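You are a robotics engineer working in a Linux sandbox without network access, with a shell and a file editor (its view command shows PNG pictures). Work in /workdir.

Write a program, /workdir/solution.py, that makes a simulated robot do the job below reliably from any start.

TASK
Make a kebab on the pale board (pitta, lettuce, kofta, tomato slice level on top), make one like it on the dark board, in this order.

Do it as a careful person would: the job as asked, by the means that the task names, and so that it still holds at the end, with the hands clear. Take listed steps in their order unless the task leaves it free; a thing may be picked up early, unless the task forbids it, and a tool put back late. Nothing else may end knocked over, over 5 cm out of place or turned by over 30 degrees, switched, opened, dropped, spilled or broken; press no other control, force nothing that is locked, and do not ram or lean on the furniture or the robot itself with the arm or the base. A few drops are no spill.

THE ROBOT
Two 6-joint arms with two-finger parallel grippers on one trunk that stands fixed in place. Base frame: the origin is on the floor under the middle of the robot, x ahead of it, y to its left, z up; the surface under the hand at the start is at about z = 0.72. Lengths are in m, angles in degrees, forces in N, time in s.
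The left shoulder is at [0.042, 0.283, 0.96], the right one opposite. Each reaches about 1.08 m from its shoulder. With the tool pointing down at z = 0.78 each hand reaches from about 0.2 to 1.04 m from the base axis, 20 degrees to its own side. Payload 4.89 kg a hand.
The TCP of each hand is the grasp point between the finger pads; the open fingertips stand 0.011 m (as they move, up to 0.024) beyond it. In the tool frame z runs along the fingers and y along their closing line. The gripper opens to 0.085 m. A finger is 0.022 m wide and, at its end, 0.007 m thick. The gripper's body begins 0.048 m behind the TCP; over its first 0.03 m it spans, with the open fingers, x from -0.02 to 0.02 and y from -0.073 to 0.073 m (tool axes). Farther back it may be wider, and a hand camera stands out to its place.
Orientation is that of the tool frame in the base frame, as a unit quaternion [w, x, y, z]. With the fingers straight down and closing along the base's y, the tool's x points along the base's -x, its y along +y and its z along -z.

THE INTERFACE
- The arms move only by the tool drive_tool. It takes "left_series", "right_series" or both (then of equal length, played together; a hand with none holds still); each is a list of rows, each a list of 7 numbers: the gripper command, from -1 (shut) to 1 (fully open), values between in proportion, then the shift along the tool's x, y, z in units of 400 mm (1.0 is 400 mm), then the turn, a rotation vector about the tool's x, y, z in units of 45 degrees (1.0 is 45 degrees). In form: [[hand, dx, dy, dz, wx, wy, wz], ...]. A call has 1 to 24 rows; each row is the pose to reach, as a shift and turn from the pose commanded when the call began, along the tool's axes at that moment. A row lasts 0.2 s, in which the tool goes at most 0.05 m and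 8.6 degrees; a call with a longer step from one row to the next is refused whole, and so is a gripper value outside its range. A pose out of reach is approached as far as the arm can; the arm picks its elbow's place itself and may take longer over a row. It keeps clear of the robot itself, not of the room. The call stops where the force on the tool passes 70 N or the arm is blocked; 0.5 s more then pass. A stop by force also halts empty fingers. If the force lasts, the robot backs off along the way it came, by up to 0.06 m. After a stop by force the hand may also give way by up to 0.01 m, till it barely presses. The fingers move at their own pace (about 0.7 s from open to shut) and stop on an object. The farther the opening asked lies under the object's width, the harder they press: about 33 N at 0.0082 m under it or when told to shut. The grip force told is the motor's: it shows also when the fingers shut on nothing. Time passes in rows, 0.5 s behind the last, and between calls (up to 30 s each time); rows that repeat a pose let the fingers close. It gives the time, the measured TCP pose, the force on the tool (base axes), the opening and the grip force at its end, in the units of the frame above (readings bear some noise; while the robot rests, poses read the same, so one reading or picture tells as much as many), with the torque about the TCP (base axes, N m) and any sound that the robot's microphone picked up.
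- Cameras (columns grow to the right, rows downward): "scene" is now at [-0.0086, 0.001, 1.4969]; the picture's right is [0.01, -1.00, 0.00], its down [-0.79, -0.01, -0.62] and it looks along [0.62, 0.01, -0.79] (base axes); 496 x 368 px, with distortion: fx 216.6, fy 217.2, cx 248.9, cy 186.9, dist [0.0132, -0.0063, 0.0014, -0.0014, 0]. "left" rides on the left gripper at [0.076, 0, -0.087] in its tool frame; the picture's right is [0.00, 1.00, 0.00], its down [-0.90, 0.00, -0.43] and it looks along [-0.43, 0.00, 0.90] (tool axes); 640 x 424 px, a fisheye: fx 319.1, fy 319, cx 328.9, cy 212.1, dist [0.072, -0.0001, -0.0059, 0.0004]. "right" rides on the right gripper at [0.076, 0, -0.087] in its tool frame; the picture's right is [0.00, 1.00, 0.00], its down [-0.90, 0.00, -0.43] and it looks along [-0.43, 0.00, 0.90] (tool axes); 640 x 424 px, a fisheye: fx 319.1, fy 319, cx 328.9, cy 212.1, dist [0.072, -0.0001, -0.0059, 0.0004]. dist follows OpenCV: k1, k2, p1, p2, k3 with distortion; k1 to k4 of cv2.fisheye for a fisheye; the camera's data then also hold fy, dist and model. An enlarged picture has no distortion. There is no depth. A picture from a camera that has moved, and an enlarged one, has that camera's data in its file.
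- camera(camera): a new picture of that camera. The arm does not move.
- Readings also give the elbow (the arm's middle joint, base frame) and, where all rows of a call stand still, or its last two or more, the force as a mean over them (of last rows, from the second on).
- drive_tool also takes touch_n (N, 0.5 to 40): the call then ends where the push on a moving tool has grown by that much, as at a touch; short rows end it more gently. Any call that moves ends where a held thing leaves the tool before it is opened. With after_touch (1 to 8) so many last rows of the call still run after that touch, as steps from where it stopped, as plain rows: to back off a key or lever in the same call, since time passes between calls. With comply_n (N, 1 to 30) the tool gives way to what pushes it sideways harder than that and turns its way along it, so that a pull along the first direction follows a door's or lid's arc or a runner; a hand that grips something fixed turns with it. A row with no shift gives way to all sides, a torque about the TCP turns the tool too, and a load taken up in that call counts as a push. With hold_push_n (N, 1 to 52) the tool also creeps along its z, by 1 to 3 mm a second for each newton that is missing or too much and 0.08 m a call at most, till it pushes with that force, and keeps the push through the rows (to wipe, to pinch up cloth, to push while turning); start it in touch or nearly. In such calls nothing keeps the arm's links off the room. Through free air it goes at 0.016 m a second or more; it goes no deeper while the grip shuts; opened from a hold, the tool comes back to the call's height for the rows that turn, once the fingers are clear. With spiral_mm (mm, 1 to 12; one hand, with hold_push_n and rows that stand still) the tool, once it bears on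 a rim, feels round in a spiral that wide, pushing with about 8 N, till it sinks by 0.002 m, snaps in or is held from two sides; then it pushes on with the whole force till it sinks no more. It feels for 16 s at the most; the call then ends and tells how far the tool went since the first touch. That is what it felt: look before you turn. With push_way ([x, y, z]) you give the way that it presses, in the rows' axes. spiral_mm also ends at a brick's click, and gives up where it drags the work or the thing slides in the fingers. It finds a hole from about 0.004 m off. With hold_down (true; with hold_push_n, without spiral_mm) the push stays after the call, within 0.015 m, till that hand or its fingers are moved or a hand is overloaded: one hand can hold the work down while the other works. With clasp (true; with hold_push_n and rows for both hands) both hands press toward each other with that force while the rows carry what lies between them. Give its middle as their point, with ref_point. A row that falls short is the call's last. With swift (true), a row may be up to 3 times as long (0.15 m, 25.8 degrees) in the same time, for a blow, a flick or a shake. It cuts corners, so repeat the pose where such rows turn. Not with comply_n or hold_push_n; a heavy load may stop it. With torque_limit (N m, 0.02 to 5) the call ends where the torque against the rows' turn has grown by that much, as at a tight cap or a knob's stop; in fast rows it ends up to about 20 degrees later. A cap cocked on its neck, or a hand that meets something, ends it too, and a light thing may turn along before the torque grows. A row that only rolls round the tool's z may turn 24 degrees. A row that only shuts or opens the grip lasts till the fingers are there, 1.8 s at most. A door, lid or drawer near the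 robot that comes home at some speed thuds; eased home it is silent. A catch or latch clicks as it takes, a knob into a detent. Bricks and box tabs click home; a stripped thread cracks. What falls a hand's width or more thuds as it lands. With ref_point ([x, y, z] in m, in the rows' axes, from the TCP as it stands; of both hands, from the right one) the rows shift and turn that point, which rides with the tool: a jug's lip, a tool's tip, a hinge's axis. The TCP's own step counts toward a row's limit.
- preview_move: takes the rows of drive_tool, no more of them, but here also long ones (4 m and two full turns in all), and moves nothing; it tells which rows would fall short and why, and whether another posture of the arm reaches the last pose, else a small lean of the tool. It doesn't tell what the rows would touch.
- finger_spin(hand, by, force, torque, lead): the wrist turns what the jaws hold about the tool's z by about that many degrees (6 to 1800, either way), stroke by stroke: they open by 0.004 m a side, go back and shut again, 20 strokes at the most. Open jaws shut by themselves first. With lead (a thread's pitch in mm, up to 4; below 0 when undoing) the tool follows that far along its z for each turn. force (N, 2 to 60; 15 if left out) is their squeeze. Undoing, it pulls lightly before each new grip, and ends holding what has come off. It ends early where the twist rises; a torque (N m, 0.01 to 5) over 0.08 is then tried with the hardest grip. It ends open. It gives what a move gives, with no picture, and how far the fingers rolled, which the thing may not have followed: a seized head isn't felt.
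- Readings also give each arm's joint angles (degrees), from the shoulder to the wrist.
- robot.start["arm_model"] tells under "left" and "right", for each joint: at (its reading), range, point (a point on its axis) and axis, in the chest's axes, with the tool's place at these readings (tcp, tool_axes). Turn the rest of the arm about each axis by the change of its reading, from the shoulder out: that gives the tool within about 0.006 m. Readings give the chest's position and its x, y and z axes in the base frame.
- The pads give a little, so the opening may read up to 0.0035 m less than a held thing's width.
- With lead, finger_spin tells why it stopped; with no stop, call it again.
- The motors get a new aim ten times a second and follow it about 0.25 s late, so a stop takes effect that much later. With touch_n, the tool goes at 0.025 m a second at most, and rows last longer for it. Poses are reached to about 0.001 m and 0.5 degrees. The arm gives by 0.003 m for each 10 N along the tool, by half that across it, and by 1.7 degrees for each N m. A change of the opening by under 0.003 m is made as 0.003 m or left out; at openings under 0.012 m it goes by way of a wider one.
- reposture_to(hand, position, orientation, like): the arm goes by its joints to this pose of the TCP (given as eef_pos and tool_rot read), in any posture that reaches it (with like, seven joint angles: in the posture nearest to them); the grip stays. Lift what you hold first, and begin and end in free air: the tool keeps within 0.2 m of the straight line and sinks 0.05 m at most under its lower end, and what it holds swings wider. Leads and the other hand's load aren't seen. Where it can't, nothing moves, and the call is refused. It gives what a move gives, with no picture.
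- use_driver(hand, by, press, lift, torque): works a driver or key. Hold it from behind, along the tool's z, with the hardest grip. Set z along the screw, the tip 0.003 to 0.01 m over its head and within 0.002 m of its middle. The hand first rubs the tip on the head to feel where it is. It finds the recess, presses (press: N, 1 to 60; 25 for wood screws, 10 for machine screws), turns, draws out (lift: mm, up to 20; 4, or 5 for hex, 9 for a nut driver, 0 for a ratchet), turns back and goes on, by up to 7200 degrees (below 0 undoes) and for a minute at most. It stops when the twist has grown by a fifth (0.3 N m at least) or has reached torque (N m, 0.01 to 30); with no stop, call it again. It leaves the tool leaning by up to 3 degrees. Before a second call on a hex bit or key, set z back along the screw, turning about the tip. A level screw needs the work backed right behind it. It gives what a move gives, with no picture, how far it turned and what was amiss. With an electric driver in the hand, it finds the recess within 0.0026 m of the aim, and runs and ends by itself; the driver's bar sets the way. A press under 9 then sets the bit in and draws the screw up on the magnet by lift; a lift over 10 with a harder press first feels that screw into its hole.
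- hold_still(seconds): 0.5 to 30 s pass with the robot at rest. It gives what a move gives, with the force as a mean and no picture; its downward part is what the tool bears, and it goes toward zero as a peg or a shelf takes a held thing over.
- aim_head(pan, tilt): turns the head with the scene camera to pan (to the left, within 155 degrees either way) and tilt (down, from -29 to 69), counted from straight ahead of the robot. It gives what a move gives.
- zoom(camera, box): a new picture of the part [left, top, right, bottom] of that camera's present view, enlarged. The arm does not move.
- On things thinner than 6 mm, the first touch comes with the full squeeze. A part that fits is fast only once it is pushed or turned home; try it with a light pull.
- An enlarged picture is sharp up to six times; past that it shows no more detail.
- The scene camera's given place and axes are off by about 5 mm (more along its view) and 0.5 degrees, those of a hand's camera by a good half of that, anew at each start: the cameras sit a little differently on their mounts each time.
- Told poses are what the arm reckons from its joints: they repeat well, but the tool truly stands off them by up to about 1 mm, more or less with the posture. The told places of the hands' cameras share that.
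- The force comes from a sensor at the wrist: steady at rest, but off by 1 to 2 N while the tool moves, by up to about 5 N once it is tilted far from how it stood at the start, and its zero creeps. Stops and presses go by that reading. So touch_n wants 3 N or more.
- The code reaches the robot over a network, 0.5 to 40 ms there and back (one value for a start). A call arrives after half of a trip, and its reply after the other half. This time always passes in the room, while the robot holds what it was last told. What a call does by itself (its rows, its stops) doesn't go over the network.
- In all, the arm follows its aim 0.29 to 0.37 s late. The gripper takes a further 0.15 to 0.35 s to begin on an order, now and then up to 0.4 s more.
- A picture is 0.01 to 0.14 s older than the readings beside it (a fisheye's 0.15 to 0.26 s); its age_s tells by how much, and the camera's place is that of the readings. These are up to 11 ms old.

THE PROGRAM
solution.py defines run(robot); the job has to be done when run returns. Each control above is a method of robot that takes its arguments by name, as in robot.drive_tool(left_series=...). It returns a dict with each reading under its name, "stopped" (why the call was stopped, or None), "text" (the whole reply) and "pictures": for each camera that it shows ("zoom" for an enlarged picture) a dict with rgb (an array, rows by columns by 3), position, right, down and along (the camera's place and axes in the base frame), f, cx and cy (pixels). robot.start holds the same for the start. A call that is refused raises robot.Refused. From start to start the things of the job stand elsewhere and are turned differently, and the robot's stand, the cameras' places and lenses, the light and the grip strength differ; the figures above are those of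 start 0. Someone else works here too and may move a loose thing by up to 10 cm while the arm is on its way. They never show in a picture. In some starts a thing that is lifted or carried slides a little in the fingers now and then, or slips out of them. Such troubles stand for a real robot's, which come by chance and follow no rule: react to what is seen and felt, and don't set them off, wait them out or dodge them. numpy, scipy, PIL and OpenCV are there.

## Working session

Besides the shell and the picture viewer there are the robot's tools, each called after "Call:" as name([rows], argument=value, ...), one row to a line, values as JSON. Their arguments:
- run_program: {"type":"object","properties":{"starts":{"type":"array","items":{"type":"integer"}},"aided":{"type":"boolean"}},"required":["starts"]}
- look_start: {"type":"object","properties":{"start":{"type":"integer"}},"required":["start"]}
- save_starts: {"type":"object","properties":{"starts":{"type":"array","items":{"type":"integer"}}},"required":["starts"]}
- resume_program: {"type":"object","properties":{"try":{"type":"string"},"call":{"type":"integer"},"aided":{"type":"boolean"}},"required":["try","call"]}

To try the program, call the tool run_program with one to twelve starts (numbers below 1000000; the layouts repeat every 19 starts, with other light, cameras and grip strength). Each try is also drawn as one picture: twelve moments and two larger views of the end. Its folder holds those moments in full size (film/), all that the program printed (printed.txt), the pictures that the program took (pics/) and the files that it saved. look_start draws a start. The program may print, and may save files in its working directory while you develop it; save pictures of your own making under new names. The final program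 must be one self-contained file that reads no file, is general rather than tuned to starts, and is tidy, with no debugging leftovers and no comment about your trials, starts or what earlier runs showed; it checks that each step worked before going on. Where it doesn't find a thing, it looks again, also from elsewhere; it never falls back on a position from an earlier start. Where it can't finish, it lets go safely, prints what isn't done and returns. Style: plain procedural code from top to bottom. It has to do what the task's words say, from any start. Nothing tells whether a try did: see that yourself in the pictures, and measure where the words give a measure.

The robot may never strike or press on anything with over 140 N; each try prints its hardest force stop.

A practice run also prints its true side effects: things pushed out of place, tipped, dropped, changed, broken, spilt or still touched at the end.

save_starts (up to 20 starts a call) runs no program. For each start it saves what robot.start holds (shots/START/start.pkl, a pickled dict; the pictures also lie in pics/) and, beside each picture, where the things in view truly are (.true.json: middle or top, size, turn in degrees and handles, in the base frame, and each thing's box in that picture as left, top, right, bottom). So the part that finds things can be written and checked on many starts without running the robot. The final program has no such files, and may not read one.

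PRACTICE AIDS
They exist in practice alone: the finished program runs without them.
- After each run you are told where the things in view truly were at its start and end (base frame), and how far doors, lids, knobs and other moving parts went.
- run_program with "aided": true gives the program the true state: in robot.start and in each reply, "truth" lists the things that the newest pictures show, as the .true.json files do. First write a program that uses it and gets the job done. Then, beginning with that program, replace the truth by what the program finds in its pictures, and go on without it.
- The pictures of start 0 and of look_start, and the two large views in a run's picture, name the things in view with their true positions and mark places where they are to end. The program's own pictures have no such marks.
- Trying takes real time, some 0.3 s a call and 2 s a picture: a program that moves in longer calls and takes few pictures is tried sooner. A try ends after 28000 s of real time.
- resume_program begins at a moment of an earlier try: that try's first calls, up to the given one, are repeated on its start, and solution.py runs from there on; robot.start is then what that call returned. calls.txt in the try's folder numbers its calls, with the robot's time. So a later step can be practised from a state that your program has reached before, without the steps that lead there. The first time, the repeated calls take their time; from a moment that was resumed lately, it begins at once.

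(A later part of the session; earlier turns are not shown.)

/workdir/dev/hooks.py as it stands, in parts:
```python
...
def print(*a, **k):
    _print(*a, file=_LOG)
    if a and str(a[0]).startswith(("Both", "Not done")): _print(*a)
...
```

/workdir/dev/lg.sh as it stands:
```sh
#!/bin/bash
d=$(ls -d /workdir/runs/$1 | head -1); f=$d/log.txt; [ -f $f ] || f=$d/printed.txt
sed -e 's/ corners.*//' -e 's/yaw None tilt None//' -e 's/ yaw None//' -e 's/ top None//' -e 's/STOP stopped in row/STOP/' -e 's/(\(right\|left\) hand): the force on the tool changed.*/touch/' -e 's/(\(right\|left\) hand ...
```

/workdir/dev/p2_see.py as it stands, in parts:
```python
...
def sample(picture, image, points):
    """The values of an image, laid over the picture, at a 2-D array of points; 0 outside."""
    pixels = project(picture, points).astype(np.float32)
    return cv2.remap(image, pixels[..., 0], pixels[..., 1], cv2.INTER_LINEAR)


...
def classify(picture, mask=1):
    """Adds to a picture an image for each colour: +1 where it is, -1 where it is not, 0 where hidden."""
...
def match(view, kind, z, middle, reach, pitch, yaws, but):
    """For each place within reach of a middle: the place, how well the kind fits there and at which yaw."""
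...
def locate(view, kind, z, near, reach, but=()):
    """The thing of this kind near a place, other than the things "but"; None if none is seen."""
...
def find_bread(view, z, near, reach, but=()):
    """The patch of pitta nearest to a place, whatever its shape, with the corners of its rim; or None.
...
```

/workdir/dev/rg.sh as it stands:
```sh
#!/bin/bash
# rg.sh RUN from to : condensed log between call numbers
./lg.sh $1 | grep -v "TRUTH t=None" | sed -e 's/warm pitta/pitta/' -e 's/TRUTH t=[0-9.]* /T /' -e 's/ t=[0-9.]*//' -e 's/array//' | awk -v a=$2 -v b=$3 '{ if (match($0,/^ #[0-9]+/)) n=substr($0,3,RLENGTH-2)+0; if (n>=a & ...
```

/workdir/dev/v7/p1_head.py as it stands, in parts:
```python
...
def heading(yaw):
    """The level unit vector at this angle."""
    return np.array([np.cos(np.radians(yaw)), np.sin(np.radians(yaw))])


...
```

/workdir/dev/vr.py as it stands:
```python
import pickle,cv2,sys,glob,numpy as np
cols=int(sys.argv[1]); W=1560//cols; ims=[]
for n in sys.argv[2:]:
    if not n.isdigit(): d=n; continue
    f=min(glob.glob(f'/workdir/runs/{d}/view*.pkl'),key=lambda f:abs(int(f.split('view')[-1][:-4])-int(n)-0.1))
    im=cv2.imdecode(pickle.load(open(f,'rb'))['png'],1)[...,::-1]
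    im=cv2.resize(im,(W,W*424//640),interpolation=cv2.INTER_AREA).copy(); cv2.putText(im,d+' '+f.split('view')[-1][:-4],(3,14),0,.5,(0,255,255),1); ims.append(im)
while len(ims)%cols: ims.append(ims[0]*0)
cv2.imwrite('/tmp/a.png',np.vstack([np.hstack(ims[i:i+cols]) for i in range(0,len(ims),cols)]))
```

View /tmp/a.png

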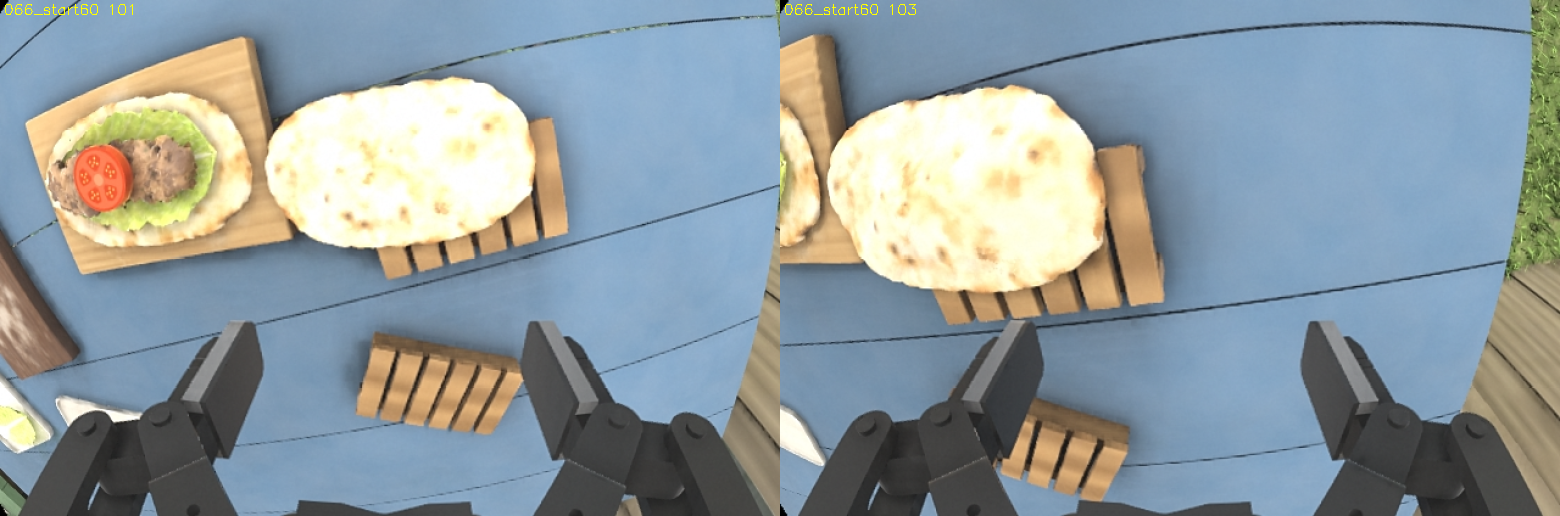

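```bash
cd /workdir/dev; cat > ro.py <<'EOF'
import pickle,cv2,sys,glob,re,numpy as np
from numpy import array
exec(open('p1_head.py').read()+open('p2_see.py').read())
def load(d,n):
    v=pickle.load(open(f'{d}/view{n:03d}.pkl','rb')); p=dict(v['picture'],rgb=cv2.imdecode(v['png'],1)); return classify(p,np.unpackbits(v['mask'])[:424*640].reshape(424,640))
R=[]
for d in sorted(glob.glob('/workdir/runs/04[2]*')+glob.glob('/workdir/runs/053*')+glob.glob('/workdir/runs/06[36]*')):
    cam=None
    for l in open(d+'/log.txt'):
        m=re.match(r'\s+#(\d+) t=None camera',l)
        if m: cam=int(m[1])
        if l.startswith(' find_overhang: {'):
            g=eval(l.split(':',1)[1]); view=load(d,cam)
            def strip(name,near,far,w=0.013):
                out, across = np.meshgrid(np.linspace(near, far, 25), np.linspace(-w, w, 13))
                xy = g['rim'] - out[..., None] * heading(g['azimuth']) + across[..., None] * heading(g['azimuth'] + 90)
                return sample(view, view["evidence"][name], np.dstack([xy, np.full_like(out, g['z'])]))
            r0=1/np.linalg.norm(heading(g['slant'])/(0.0845,0.0545),ord=2.1)
            R.append((d[14:],cam,g['slant'],round(g['radius']-r0,4),round(float(g['z']),3),round(np.mean(strip('pitta',-0.014,-0.004,0.01)>0),2),round(np.mean(strip('table',0.003,0.02,0.02)<0),2)))
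print(len(R))
for k,rev in ((3,True),(3,False),(5,False),(6,True)):
    print(k,[ (r[0],)+tuple(float(x) for x in r[2:]) for r in sorted(R,key=lambda r:r[k],reverse=rev)[:7]])
EOF
python ro.py
```

```text
92
3 [('066_start60', 0.0, 0.016, 0.745, 0.0, 0.0), ('042_start22', 0.0, 0.0155, 0.746, 0.0, 0.0), ('063_start40', -24.0, 0.0102, 0.737, 0.98, 0.02), ('053_start49', -8.0, 0.0063, 0.744, 0.3, 0.0), ('053_start56', -8.0, 0.0063, 0.741, 0.92, 0.0), ('053_start56', 0.0, 0.0055, 0.741, 0.51, 0.0), ('053_start26', 8.0, 0.0053, 0.736, 0.91, 0.0)]
3 [('042_start22', 16.0, -0.0002, 0.745, 0.99, 0.21), ('053_start43', 0.0, 0.0005, 0.752, 0.81, 0.0), ('053_start52', 0.0, 0.0005, 0.751, 0.76, 0.0), ('042_start26', 0.0, 0.001, 0.752, 0.76, 0.0), ('042_start29', 0.0, 0.001, 0.752, 0.77, 0.0), ('063_start43', 0.0, 0.001, 0.752, 0.81, 0.0), ('063_start50', 0.0, 0.001, 0.752, 0.82, 0.0)]
5 [('042_start22', 0.0, 0.0155, 0.746, 0.0, 0.0), ('066_start60', 0.0, 0.016, 0.745, 0.0, 0.0), ('053_start49', -8.0, 0.0063, 0.744, 0.3, 0.0), ('042_start29', -8.0, 0.0038, 0.751, 0.31, 0.0), ('063_start26', 0.0, 0.003, 0.748, 0.31, 0.0), ('066_start67', -8.0, 0.0043, 0.747, 0.32, 0.0), ('066_start62', -8.0, 0.0028, 0.752, 0.35, 0.0)]
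6 [('042_start22', 16.0, 0.0028, 0.738, 0.96, 0.37), ('042_start22', 16.0, -0.0002, 0.745, 0.99, 0.21), ('063_start40', -24.0, 0.0102, 0.737, 0.98, 0.02), ('042_start19', 0.0, 0.0015, 0.749, 0.83, 0.0), ('042_start19', 0.0, 0.003, 0.746, 0.45, 0.0), ('042_start20', 0.0, 0.0035, 0.744, 0.8, 0.0), ('042_start20', 0.0, 0.004, 0.745, 0.59, 0.0)]
```

```bash
cd /workdir/dev; ./rg.sh 066_start61 14 92 200 | grep -v "measure\|preview" | cut -c1-120 | awk '!/x1 / || NR<22' | head -64; python vr.py 4 066_start61 50 53 85 88
```

```text
 #14 l x1 p [0.6236, 0.4917, 0.7654] w 0.0035 gf 0.7 
 #15 l x1 p [0.6236, 0.4919, 0.7641] w 0.0141 gf 0.1 
 #16 l x1 p [0.6236, 0.4918, 0.7643] w 0.0024 gf 1.8 
 #17 l x1 p [0.6236, 0.4918, 0.7643] w 0.0141 gf 0.1 
 #18 l x1 p [0.6232, 0.4911, 0.7655] w 0.0009 gf 27.2 
 #19 l x13 p [0.5706, 0.3953, 0.979] w 0.0009 gf 27.8 
 T pitta [0.571, 0.383, 0.864] top 0.973
 #21 l x15 p [0.6218, 0.1863, 0.9787] w 0.0009 gf 27.5 
 T pitta [0.629, 0.191, 0.861] top 0.972
 follow_stack: True pale board [0.618 0.193] yaw 171 z 0.7200 fit 0.68 | err [ 2. -1.] tz 0.729 yaw 171.0
 #24 l x3 p [0.693, 0.1815, 0.9783] w 0.0009 gf 27.7 
 T pitta [0.692, 0.184, 0.861] top 0.972
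 #25 l x15 p [0.53, 0.2075, 0.763] w 0.0009 gf 27.9 
 T pitta [0.605, 0.198, 0.742] top 0.757
 #27 r x22 p [0.6396, 0.0961, 0.8655] w 0.0205 gf 0.0 
 #28 r x4 p [0.6652, 0.1856, 0.8433] w 0.0205 gf 0.0 
 #29 r x2 p [0.6261, 0.1917, 0.7988] w 0.0205 gf 0.1 
 #30 r x20 p [0.6265, 0.1918, 0.7641] w 0.0205 gf 0.6 STOP 14 touch
 #31 r x1 p [0.6264, 0.1918, 0.7639] w 0.0205 gf 0.2 {hold_push_n: 4, hold_down: True} 
 hold_down: 0.082
 #32 l x1 p [0.5383, 0.2061, 0.7699] w 0.0231 gf 0.1 
 T pitta [0.608, 0.198, 0.745] top 0.766
 #33 l x8 p [0.4912, 0.2136, 0.8261] w 0.0231 gf 0.1 
 T pitta [0.591, 0.201, 0.764] top 0.823
 #36 l x3 p [0.4762, 0.2159, 0.8446] w 0.022 gf 0.1 
 T pitta [0.588, 0.202, 0.769] top 0.842
 #39 l x3 p [0.4602, 0.2184, 0.8642] w 0.022 gf 0.2 
 T pitta [0.582, 0.203, 0.776] top 0.862
 #42 l x3 p [0.4447, 0.2208, 0.8835] w 0.022 gf 0.0 
 T pitta [0.576, 0.204, 0.783] top 0.881
 #45 l x3 p [0.428, 0.2232, 0.9031] w 0.022 gf 0.1 
 T pitta [0.57, 0.205, 0.79] top 0.9
 #48 r x22 p [0.4825, -0.4095, 0.9742] w 0.0851 gf 0.2 
 T pitta [0.466, 0.223, 0.803] top 0.901
 #49 r x6 p [0.4473, -0.5597, 1.0099] w 0.0851 gf 0.1 
 #50 l x6 p [0.4438, 0.2216, 0.9086] w 0.022 gf 0.0 
 T pitta [0.461, 0.225, 0.798] top 0.899
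 leave_pitta: None
 spot: None
 #53 l x13 p [0.5329, 0.2071, 0.98] w 0.0009 gf 27.3 
 T pitta [0.547, 0.215, 0.862] top 0.974
 bread_on_fingers: True
 #56 l x3 p [0.6187, 0.1944, 0.9794] w 0.0009 gf 27.7 
 T pitta [0.629, 0.203, 0.86] top 0.973
 follow_stack: True pale board [0.619 0.193] yaw 171 z 0.7200 fit 0.68 | err [ 3. -1.] tz 0.729 yaw 171.0
 #59 l x3 p [0.6947, 0.1826, 0.9788] w 0.0009 gf 27.3 
 T pitta [0.696, 0.193, 0.86] top 0.972
 #60 l x15 p [0.5308, 0.2075, 0.7644] w 0.0009 gf 27.3 
 T pitta [0.619, 0.205, 0.742] top 0.759
 #62 r x22 p [0.6396, 0.0961, 0.8641] w 0.0196 gf 0.0 
 #63 r x4 p [0.6659, 0.1855, 0.8422] w 0.0196 gf 0.1 
 #64 r x2 p [0.6266, 0.1916, 0.7976] w 0.0196 gf 0.1 
 #65 r x20 p [0.6271, 0.1912, 0.7644] w 0.0196 gf 0.1 STOP 14 touch
 hold_down: 0.082
 #68 l x8 p [0.4929, 0.2135, 0.8264] w 0.022 gf 0.1 
 T pitta [0.607, 0.206, 0.76] top 0.827
 T pitta [0.613, 0.206, 0.742] top 0.752
 #71 l x3 p [0.4765, 0.2159, 0.8458] w 0.022 gf 0.1 
 #74 l x3 p [0.4608, 0.2184, 0.8655] w 0.022 gf 0.1 
 #77 l x3 p [0.444, 0.2215, 0.8837] w 0.022 gf 0.0 
 #80 l x3 p [0.4285, 0.2241, 0.9031] w 0.022 gf 0.0 
 #83 r x22 p [0.4874, -0.4105, 0.9722] w 0.0851 gf 0.0 
 #84 r x6 p [0.4497, -0.5597, 1.0112] w 0.0851 gf 0.1 
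 #85 l x6 p [0.4434, 0.2219, 0.9093] w 0.022 gf 0.1 
```

View /tmp/a.png

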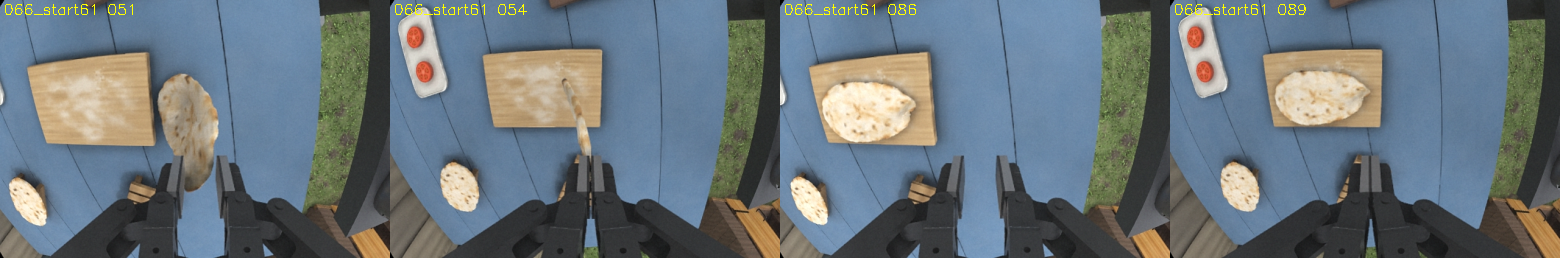

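```bash
cd /workdir/dev; ./rg.sh 066_start61 85 93 200 | grep "spot\|inspect" | cut -c1-120; cat > fl.py <<'EOF'
import pickle,cv2,sys,glob,re,numpy as np
exec(open('p1_head.py').read()+open('p2_see.py').read())
def load(d,n):
    v=pickle.load(open(f'/workdir/runs/{d}/view{n:03d}.pkl','rb')); p=dict(v['picture'],rgb=cv2.imdecode(v['png'],1)); return classify(p,np.unpackbits(v['mask'])[:424*640].reshape(424,640)),v['truth']
for d,ns in (('066_start61',(86,92,128)),('065_start40',(206,248,256,294,348)),('065_start26',(206,218)),('053_start36',(40,46)),('053_start43',(40,42))):
  for n in ns:
    f=min(glob.glob(f'/workdir/runs/{d}/view*.pkl'),key=lambda f:abs(int(f.split('view')[-1][:-4])-n-.1)); n=int(f.split('view')[-1][:-4])
    view,T=load(d,n); t=min([t for t in T if t['name']=='warm pitta'],key=lambda t:t['centre'][2]+0.01*t['centre'][1]); near=np.array(t['centre'][:2])
    b=find_bread(view,0.74,near,0.1); fl=b and locate(view,'pitta',0.738,b['xy'],0.04)
    print(d,n,t['centre'],t['top_z'],b and round(b['area'],4),fl and round(fl['fit'],2))
EOF
python fl.py; python vr.py 3 066_start61 92 128 247
```

```text
 spot: HEAP [0.6312 0.2047] area 0.0130
 spot: HEAP [0.6289 0.2052] area 0.0130
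 inspect: HEAP [0.6289 0.2052] area 0.0130
066_start61 86 [0.615, 0.206, 0.742] 0.752 0.013 0.54
066_start61 92 [0.615, 0.206, 0.742] 0.752 0.0131 0.56
066_start61 128 [0.633, 0.203, 0.745] 0.758 0.0052 None
065_start40 206 [0.487, 0.179, 0.741] 0.745 None None
065_start40 248 [0.487, 0.179, 0.741] 0.745 None None
065_start40 256 [0.487, 0.179, 0.741] 0.745 None None
065_start40 294 [0.487, 0.179, 0.741] 0.745 None None
065_start40 348 [0.487, 0.179, 0.741] 0.745 None None
065_start26 206 [0.436, 0.245, 0.741] 0.746 None None
065_start26 218 [0.438, -0.061, 0.74] 0.756 0.0088 None
053_start36 40 [0.6, 0.065, 0.743] 0.768 0.0127 0.52
053_start36 46 [0.6, 0.065, 0.743] 0.768 0.0132 0.59
053_start43 41 [0.636, 0.167, 0.742] 0.757 0.0136 0.54
053_start43 43 [0.636, 0.167, 0.742] 0.757 0.0137 0.56
```

View /tmp/a.png

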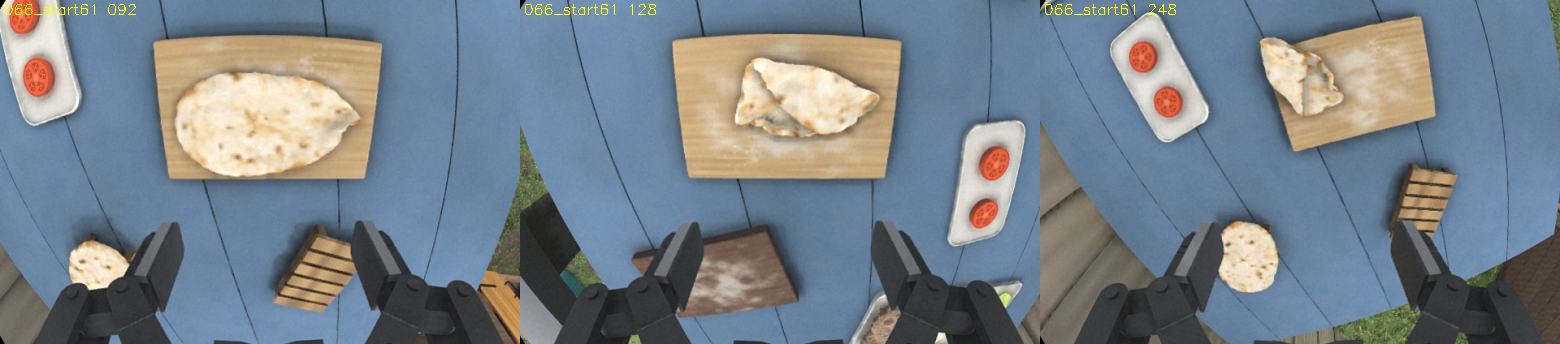

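```bash
cd /workdir/dev; cat p1_head.py; cat p2_see.py
```

```text
"""Makes a kebab on the pale board, then one like it on the dark board.

A hand's pose is an array [x, y, z, yaw, lean, opening]: the point midway between the fingertips,
the turn about the vertical and the lean about the tool's x axis in degrees, and the opening.
A thing is a dict of its kind, its middle "xy", its "yaw" and the height "z" on which it rests.
A stack is a list of things: a board and the layers on it. The stock holds the ingredients that are still to be used.
"cell" is a dict of the robot and of all that is known about it and about the table.
"""
from functools import lru_cache
from itertools import product

import cv2
import numpy as np
from scipy.ndimage import binary_dilation, binary_erosion, map_coordinates
from scipy.spatial.transform import Rotation

BOARDS = ("pale board", "dark board")
LAYERS = ("pitta", "lettuce", "kofta", "tomato")
ATTEMPTS = 12
LEAST_FIT = 0.33
FLAT_PITTA_AREA = 0.0128

# Heights in the base frame.
TABLE_Z = 0.72
TRAY_Z = TABLE_Z + 0.004
TRIVET_Z = TABLE_Z + 0.028
CARRY_Z = TABLE_Z + 0.10
HANG_Z = TABLE_Z + 0.235

PARKED = {"left": (0.45, 0.56, 1.0), "right": (0.45, -0.56, 1.0)}
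TABLE_MIDDLE = np.array([0.65, -0.03])
FULL_OPENING = 0.085
REACH = 0.92  # from an arm's upright axis, with the tool pointing down

# For each kind: half length, half width and squareness of its outline, the height of that
# outline over what it rests on, and by how much it raises the next layer.
SIZES = {
    "pale board": (0.105, 0.070, 30, 0.018, 0.018),
    "dark board": (0.105, 0.070, 30, 0.018, 0.018),
    "pitta": (0.0845, 0.0545, 2.1, 0.004, 0.007),
    "lettuce": (0.080, 0.042, 2, 0.011, 0.0045),
    "kofta": (0.067, 0.023, 4, 0.010, 0.018),
    "tomato": (0.0225, 0.0225, 2, 0.006, 0.008),
}
# Half of a leaf's green blade, from the notch of its white stalk to its tip.
BLADE = [(-0.030, 0.002), (-0.058, 0.018), (-0.050, 0.024), (-0.040, 0.029), (-0.020, 0.036), (0.0, 0.041),
         (0.020, 0.042), (0.040, 0.040), (0.060, 0.029), (0.070, 0.018), (0.079, 0.002)]

# The grips on each filling: the place along it, the turn of the hand, its width there and a drawback.
GRIPS = {
    "lettuce": [(-0.006, 0, 0.078, 0), (-0.018, 0, 0.075, 0.3), (0.02, 0, 0.08, 0.5), (-0.038, 0, 0.063, 1.2),
                (0.058, 0, 0.07, 1.4)],
    "kofta": [(0, 0, 0.042, 0), (0.02, 0, 0.042, 0.4), (-0.02, 0, 0.042, 0.4)],
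    "tomato": [(0, turn, 0.045, abs(turn) / 300) for turn in (0, 30, -30, 60, -60, 90)],
}
# For each filling: how far under its width the first light squeeze goes, how much deeper each further one,
# and the fingertips' height over its underside.
SQUEEZES = {"lettuce": (0.0038, 0.0018, 0.001), "kofta": (0.012, 0.003, 0.004), "tomato": (0.0057, 0.0017, 0.0015)}
FILLING_FORCE, PITTA_FORCE = 2.2, 3.0
# How far in from its rim a pitta is scooped up or gathered; each lean for scooping with the room that it needs.
SCOOP_DEPTH, GATHER_DEPTH = 0.018, 0.025
SCOOPS = ((60, 0.15), (52, 0.15), (44, 0.03))
# How far each layer may lie from the middle of the one below, along it and across it.
TOLERANCE = {"pitta": (0.02, 0.016), "lettuce": (0.02, 0.012), "kofta": (0.02, 0.012), "tomato": (0.02, 0.007)}

# Colours relative to the table's, so that light and colour cast drop out:
# mean and spread of log(red / green), log(blue / green) and log(green).
TABLE_RGB = (100.0, 128.0, 158.0)
COLOURS = [
    ("table", (0.00, 0.00, -0.15), (0.06, 0.06, 0.50)),
    ("china", (0.235, -0.235, 0.45), (0.025, 0.028, 0.30)),
    ("china", (0.23, -0.34, 0.18), (0.022, 0.055, 0.14)),
    ("trivet", (0.50, -0.60, -0.15), (0.05, 0.07, 0.20)),
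    ("pale board", (0.38, -0.46, 0.27), (0.03, 0.05, 0.13)),
    ("dark board", (0.42, -0.33, -0.20), (0.04, 0.03, 0.22)),
    ("dark board", (0.33, -0.28, 0.12), (0.03, 0.025, 0.15)),
    ("pitta", (0.31, -0.36, 0.56), (0.05, 0.06, 0.12)),
    ("pitta", (0.24, -0.31, 0.56), (0.035, 0.035, 0.08)),
    ("lettuce", (0.17, -0.72, 0.50), (0.05, 0.10, 0.30)),
    ("kofta", (0.43, -0.42, 0.00), (0.035, 0.04, 0.16)),
    ("tomato", (0.90, -0.48, -0.15), (0.17, 0.18, 0.35)),
]


# ---------------------------------------------------------------- geometry

def heading(yaw):
    """The level unit vector at this angle."""
    return np.array([np.cos(np.radians(yaw)), np.sin(np.radians(yaw))])


def wrap(angle, period=360):
    return (angle + period / 2) % period - period / 2


def distance(a, b):
    return float(np.linalg.norm(np.subtract(a, b)))


def outline(kind):
    """The outline of a kind as a polygon, with its length along x."""
    if kind == "lettuce":
        return np.array(BLADE + [(x, -y) for x, y in reversed(BLADE)])
    length, width, squareness = SIZES[kind][:3]
    rays = heading(np.arange(0, 360, 2)).T
    return rays / np.linalg.norm(rays / (length, width), ord=squareness, axis=1, keepdims=True)


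def offset_from(thing, xy):
    """Points along and across a thing, counted from its middle."""
    return (xy - thing["xy"]) @ np.array([heading(thing["yaw"]), heading(thing["yaw"] + 90)]).T


def point_on(thing, along, across):
    return thing["xy"] + along * heading(thing["yaw"]) + across * heading(thing["yaw"] + 90)


def carried(thing, before, after):
    """A thing as it lies once what carries it has gone from one place and yaw to another."""
    return dict(thing, xy=point_on(after, *offset_from(before, thing["xy"])),
                yaw=thing["yaw"] + after["yaw"] - before["yaw"], z=thing["z"] + after["z"] - before["z"])


def place_of(pose):
    return {"xy": pose[:2], "z": pose[2], "yaw": pose[3]}


def covers(thing, xy, margin=0.0):
    length, width, squareness = SIZES[thing["kind"]][:3]
    return np.linalg.norm(offset_from(thing, xy) / (length + margin, width + margin), ord=squareness, axis=-1) < 1


def top_of(thing):
    return thing["z"] + SIZES[thing["kind"]][4]


def next_layer(stack):
    """What is to go on a stack next; None once it is a kebab."""
    return (*LAYERS, None)[len(stack) - 1]


def finger_reach(opening):
    """How far the fingertips stand beyond the TCP; they swing forward as they shut."""
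    return np.interp(opening, (0, 0.015, 0.03, 0.045, 0.06, 0.07, 0.085),
                     (0.024, 0.024, 0.0234, 0.0216, 0.0188, 0.0162, 0.011))


def upright(xy, z, yaw, opening):
    return np.array([xy[0], xy[1], z, yaw, 0.0, opening])


def leaning(xy, z, azimuth, lean, opening):
    """The pose that points along an azimuth with the inner edge of its lower fingertip at a place."""
    forward, up = opening / 2 * heading(abs(lean))
    return np.array([*(xy + forward * heading(azimuth)), z + up, wrap(azimuth - 90 * np.sign(lean)), lean, opening])


def tool_frame(pose):
    """The TCP's position and rotation matrix for a pose."""
    axes = Rotation.from_euler("ZX", pose[3:5], degrees=True).as_matrix() @ np.diag([-1.0, 1.0, -1.0])
    return pose[:3] - finger_reach(pose[5]) * axes[:, 2], axes


def read_frame(reading, hand):
    """The TCP's position and rotation matrix in a reading."""
    quaternion = np.roll(reading[hand + "_tool_rot"], -1)
    return np.array(reading[hand + "_eef_pos"]), Rotation.from_quat(quaternion).as_matrix()


# ---------------------------------------------------------------- seeing

def project(picture, points):
    """The pixels (column, row) at which points of the base frame appear."""
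    rays = np.asarray(points) - picture["position"]
    x, y, z = rays @ picture["right"], rays @ picture["down"], rays @ picture["along"]
    dist = picture.get("dist")
    if picture.get("model") == "fisheye":
        radius = np.hypot(x, y) + 1e-9
        angle = np.arctan2(radius, z)
        scale = angle * np.polyval([*dist[::-1], 1], angle ** 2) / radius
    else:
        scale = 1 / np.maximum(z, 1e-3)
        if dist is not None:
            scale = scale * np.polyval([dist[1], dist[0], 1], (x * x + y * y) * scale ** 2)
    return np.stack([picture["cx"] + picture["f"] * x * scale,
                     picture["cy"] + picture.get("fy", picture["f"]) * y * scale], axis=-1)


def level_grid(middle, half, pitch, z):
    """Points of a level square; rows run along y, columns along x."""
    steps = np.arange(-round(half / pitch), round(half / pitch) + 1) * pitch
    x, y = np.meshgrid(middle[0] + steps, middle[1] + steps)
    return np.stack([x, y, np.full_like(x, z)], axis=-1)


def sample(picture, image, points):
    """The values of an image, laid over the picture, at a 2-D array of points; 0 outside."""
    pixels = project(picture, points).astype(np.float32)
    return cv2.remap(image, pixels[..., 0], pixels[..., 1], cv2.INTER_LINEAR)


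def table_colour(picture):
    """The colour in which a camera sees the blue table."""
    rgb = sample(picture, picture["rgb"], level_grid(TABLE_MIDDLE, 0.4, 0.01, TABLE_Z)).reshape(-1, 3).astype(float)
    blue = rgb[(rgb[:, 2] > 1.15 * rgb[:, 0]) & (rgb[:, 2] > rgb[:, 1])]
    if len(blue) == 0:
        return np.array(TABLE_RGB)
    return np.median(blue[blue[:, 2] > 0.6 * np.percentile(blue[:, 2], 95)], axis=0)


def mount_error(reading, hand):
    """How far a hand's camera sits off its told place (tool axes), from the fingers' light flanks."""
    picture = reading["pictures"][hand]
    position, axes = read_frame(reading, hand)
    grey = cv2.GaussianBlur(picture["rgb"].mean(axis=2), (0, 0), 1.0)
    inner, outer, root = reading[hand + "_width"] / 2 + 0.002, reading[hand + "_width"] / 2 + 0.007, -0.0265
    marks = []
    for side in (-1, 1):
        for light in (-1, 1):
            inset = 0.0007 * light
            marks += [(0.011, side * y, z, light) for y in (inner + inset, outer - inset)
                      for z in np.linspace(-0.024, 0, 9)]
            marks += [(0.011, side * y, root + inset, light) for y in np.linspace(inner + 0.001, outer - 0.001, 6)]
    marks = np.array(marks)
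    best = np.zeros(3)
    for span, count in ((0.011, 27), (0.001, 11)):
        steps = np.linspace(-span, span, count)
        shifts = best + np.stack(np.meshgrid(steps, steps, steps), axis=-1).reshape(-1, 3)
        pixels = project(picture, position + (marks[:, :3] - shifts[:, None]) @ axes.T)
        contrast = map_coordinates(grey, [pixels[..., 1], pixels[..., 0]], order=1) @ marks[:, 3]
        best = shifts[contrast.argmax()]
    return best


def gripper_mask(picture, reading, hand):
    """1 where a hand's camera sees past its own gripper, else 0."""
    position, axes = read_frame(reading, hand)
    half = reading[hand + "_width"] / 2
    tip = finger_reach(2 * half)
    mask = np.ones(picture["rgb"].shape[:2], np.uint8)
    for side in (-1, 1):
        sections = [(0.011, half, half + 0.008, tip), (0.011, half, half + 0.012, tip - 0.036),
                    (0.016, half - 0.004, half + 0.021, tip - 0.046), (0.020, 0.005, half + 0.03, -0.058)]
        for pair in zip(sections, sections[1:]):
            corners = [(x, side * y, z) for depth, near, far, z in pair for x in (-depth, depth) for y in (near, far)]
            pixels = project(picture, position + np.array(corners) @ axes.T)
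            cv2.fillConvexPoly(mask, cv2.convexHull(pixels.round().astype(np.int32)), 0)
    return cv2.erode(mask, np.ones((5, 5), np.uint8))


def colour_features(rgb, table_rgb):
    red, green, blue = np.moveaxis(np.log(np.clip(rgb, 1, 255) / table_rgb).astype(np.float32), -1, 0)
    return red - green, blue - green, green


def classify(picture, mask=1):
    """Adds to a picture an image for each colour: +1 where it is, -1 where it is not, 0 where hidden."""
    table_rgb = table_colour(picture)
    features = colour_features(cv2.GaussianBlur(picture["rgb"].astype(np.float32), (0, 0), 1.0), table_rgb)
    weights = {}
    for name, (red, blue, level), spreads in COLOURS:
        means = colour_features(table_rgb * np.exp([level + red, level, level + blue]), table_rgb)
        misfit = sum(((value - mean) / spread) ** 2 for value, mean, spread in zip(features, means, spreads))
        weights[name] = weights.get(name, 0) + (1 + misfit / 6) ** -5
    total = sum(weights.values()) + 1e-4
    weights["kofta"] += 0.5 * weights["dark board"] + 0.3 * weights["pale board"]  # its shade and its shine
    bleached = cv2.GaussianBlur(weights["pitta"] / total, (0, 0), 10) * (picture["rgb"][..., 0] > 247)
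    weights["pitta"] += np.clip(5 * bleached, 0.3, 1) * weights["china"]
    return dict(picture, evidence={name: ((2 * weight / total - 1) * mask).astype(np.float32)
                                   for name, weight in weights.items()})


@lru_cache(maxsize=None)
def template(kind, pitch):
    """Weights that add up to +1/2 on a band inside a kind's outline and to -1/2 on one outside."""
    half = int((np.linalg.norm(outline(kind), axis=1).max() + 0.012) / pitch)
    fine = np.zeros((8 * half + 4, 8 * half + 4), np.uint8)
    cv2.fillPoly(fine, [np.round((outline(kind) * 4 / pitch + 4 * half + 1.5) * 16).astype(np.int32)], 1, shift=4)
    depth = (cv2.distanceTransform(fine, cv2.DIST_L2, 5) - cv2.distanceTransform(1 - fine, cv2.DIST_L2, 5)) * pitch / 4
    inside, outside = (depth > 0) & (depth < 0.014), (depth < 0) & (depth > -0.008)
    weights = (inside / inside.sum() - outside / outside.sum()).astype(np.float32)
    return 8 * cv2.resize(weights, None, fx=0.25, fy=0.25, interpolation=cv2.INTER_AREA)


def match(view, kind, z, middle, reach, pitch, yaws, but):
    """For each place within reach of a middle: the place, how well the kind fits there and at which yaw."""
    weights = template(kind, pitch)
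    half = weights.shape[0] // 2
    grid = level_grid(middle, (round(reach / pitch) + half) * pitch, pitch, z + SIZES[kind][3])
    evidence = sample(view, view["evidence"][kind], grid)
    for other in but:
        evidence[covers(other, grid[..., :2], 0.006)] = -1
    fits = np.array([cv2.matchTemplate(
        evidence, cv2.warpAffine(weights, cv2.getRotationMatrix2D((half, half), -float(yaw), 1), weights.shape),
        cv2.TM_CCORR) for yaw in yaws])
    return grid[half:-half, half:-half, :2].reshape(-1, 2), fits.max(axis=0).ravel(), yaws[fits.argmax(axis=0).ravel()]


def fit_of(view, thing):
    """How well a view shows a thing at about its noted place."""
    yaws = thing["yaw"] + np.arange(-6.0, 7.0, 3)
    return match(view, thing["kind"], thing["z"], thing["xy"], 0.009, 0.003, yaws, ())[1].max()


def locate(view, kind, z, near, reach, but=()):
    """The thing of this kind near a place, other than the things "but"; None if none is seen."""
    yaws = np.arange(0, {"tomato": 1, "lettuce": 360}.get(kind, 180), 6.0)
    places, fits, yaws = match(view, kind, z, near, reach, 0.003, yaws, but)
    best = np.argmax(fits - 0.25 * np.linalg.norm(places - near, axis=1) / max(reach, 0.12))
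    places, fits, yaws = match(view, kind, z, places[best], 0.006, 0.001, yaws[best] + np.arange(-6.0, 7.0), but)
    best = fits.argmax()
    if fits[best] < LEAST_FIT:
        return None
    return {"kind": kind, "xy": places[best], "yaw": yaws[best], "z": z, "fit": float(fits[best])}


def find_bread(view, z, near, reach, but=()):
    """The patch of pitta nearest to a place, whatever its shape, with the corners of its rim; or None.

    Its browned spots tell it from china.
    """
    grid = level_grid(near, reach + 0.1, 0.002, z)
    evidence = cv2.GaussianBlur(sample(view, view["evidence"]["pitta"], grid), (0, 0), 1.0)
    browned = sample(view, view["evidence"]["pale board"], grid) > -0.6
    for other in but:
        evidence[covers(other, grid[..., :2], 0.012)] = -1
    bread = cv2.morphologyEx((evidence > 0.05).astype(np.uint8), cv2.MORPH_CLOSE, np.ones((3, 3), np.uint8))
    bread = cv2.morphologyEx(bread, cv2.MORPH_OPEN, cv2.getStructuringElement(cv2.MORPH_ELLIPSE, (7, 7)))
    patches = []
    for contour in cv2.findContours(bread, cv2.RETR_EXTERNAL, cv2.CHAIN_APPROX_NONE)[0]:
        hull = cv2.convexHull(contour)
        inside = cv2.fillConvexPoly(np.zeros_like(bread), hull, 1) > 0
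        points, area = grid[inside][:, :2], inside.sum() * 0.002 ** 2
        if not 0.0045 < area < 0.025 or distance(points.mean(axis=0), near) > reach:
            continue
        if evidence[inside].mean() > 0.25 and browned[binary_erosion(inside, iterations=2)].mean() > 0.02:
            x, y = np.linalg.eigh(np.cov(points.T))[1][:, 1]
            corners = cv2.approxPolyDP(hull, 1.5, True)[:, 0]
            patches.append({"kind": "pitta", "xy": points.mean(axis=0), "yaw": np.degrees(np.arctan2(y, x)), "z": z,
                            "rim": grid[corners[:, 1], corners[:, 0], :2], "area": area})
    return min(patches, key=lambda patch: distance(patch["xy"], near), default=None)


def clutter(view, thing):
    """A function that tells which share of some points near a thing is not on bare table or bare china."""
    grid = level_grid(thing["xy"], 0.135, 0.001, thing["z"] + 0.004)
    table, china = (sample(view, view["evidence"][name], grid) > 0 for name in ("table", "china"))
    taken = ~(table | (china & ~binary_dilation(table, iterations=6)))
    return lambda xy: map_coordinates(taken.astype(float), ((xy - grid[0, 0, :2]) / 0.001).T[::-1], order=1).mean()


def free_way(thing):
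    """The level unit vector along which a short shift leaves the most room around a thing."""
    taken, rim = clutter(thing["view"], thing), outline(thing["kind"])
    rings = np.concatenate([rim + rim * gap / np.linalg.norm(rim, axis=1, keepdims=True) for gap in (0.005, 0.012)])
    around = point_on(thing, rings[:, :1], rings[:, 1:])
    return min(heading(np.arange(0, 360, 30)).T,
               key=lambda way: taken((around + 0.025 * way)[~covers(thing, around + 0.025 * way, 0.003)]))


def inward(thing, yaw):
    """The level unit vector, across a yaw, toward the side of a thing on which less of the table shows."""
    view, side = thing["view"], heading(yaw + 90)
    beside = [level_grid(thing["xy"] + 0.07 * sign * side, 0.014, 0.002, thing["z"]) for sign in (1, -1)]
    ahead, behind = (sample(view, view["evidence"]["table"], points).mean() for points in beside)
    return side if ahead < behind else -side


def rim_is_free(view, rim, azimuth, z, room):
    """Whether a point is on a pitta's own rim, with only bare table to be seen where a hand comes in toward it."""
    def strip(name, near, far):
        out, across = np.meshgrid(np.linspace(near, far, 25), np.linspace(-0.013, 0.013, 13))
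        xy = rim - out[..., None] * heading(azimuth) + across[..., None] * heading(azimuth + 90)
        return sample(view, view["evidence"][name], np.dstack([xy, np.full_like(out, z)]))

    table = strip("table", 0.006, room)
    return np.sum(table < 0) < 0.04 * np.sum(table > 0) and np.mean(strip("trivet", -0.008, 0.004) > 0) < 0.12


def bread_on_fingers(view, pose):
    """Whether a pitta shows, if only edge on, right under the fingertips of an upright hand."""
    across, down = np.meshgrid(np.linspace(-0.012, 0.012, 49), np.linspace(0.006, 0.035, 30))
    xy = pose[:2] + across[..., None] * heading(pose[3] + 90)
    bread = sample(view, view["evidence"]["pitta"], np.dstack([xy, pose[2] - down]))
    return np.mean(bread.max(axis=1) > 0) > 0.3


def measure_rim(views, middle, azimuth):
    """The distance from a pitta's middle back along an azimuth to its rim, and the rim's height.

    The rim's height is the one at which two views agree on that distance.
    """
    heights = np.arange(TABLE_Z - 0.01, TABLE_Z + 0.05, 0.001)
    out, z = np.meshgrid(np.arange(0.03, 0.125, 0.0005), heights)
    radii = []
    for view in views:
        table = 0
        for across in np.linspace(-0.008, 0.008, 5):
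            xy = middle - out[..., None] * heading(azimuth) + across * heading(azimuth + 90)
            table = table + sample(view, view["evidence"]["table"], np.dstack([xy, z]))
        radii.append(out[0, np.cumsum(table, axis=1).argmin(axis=1)])
    best = np.abs(radii[0] - radii[1]).argmin()
    return radii[0][best], heights[best]
```

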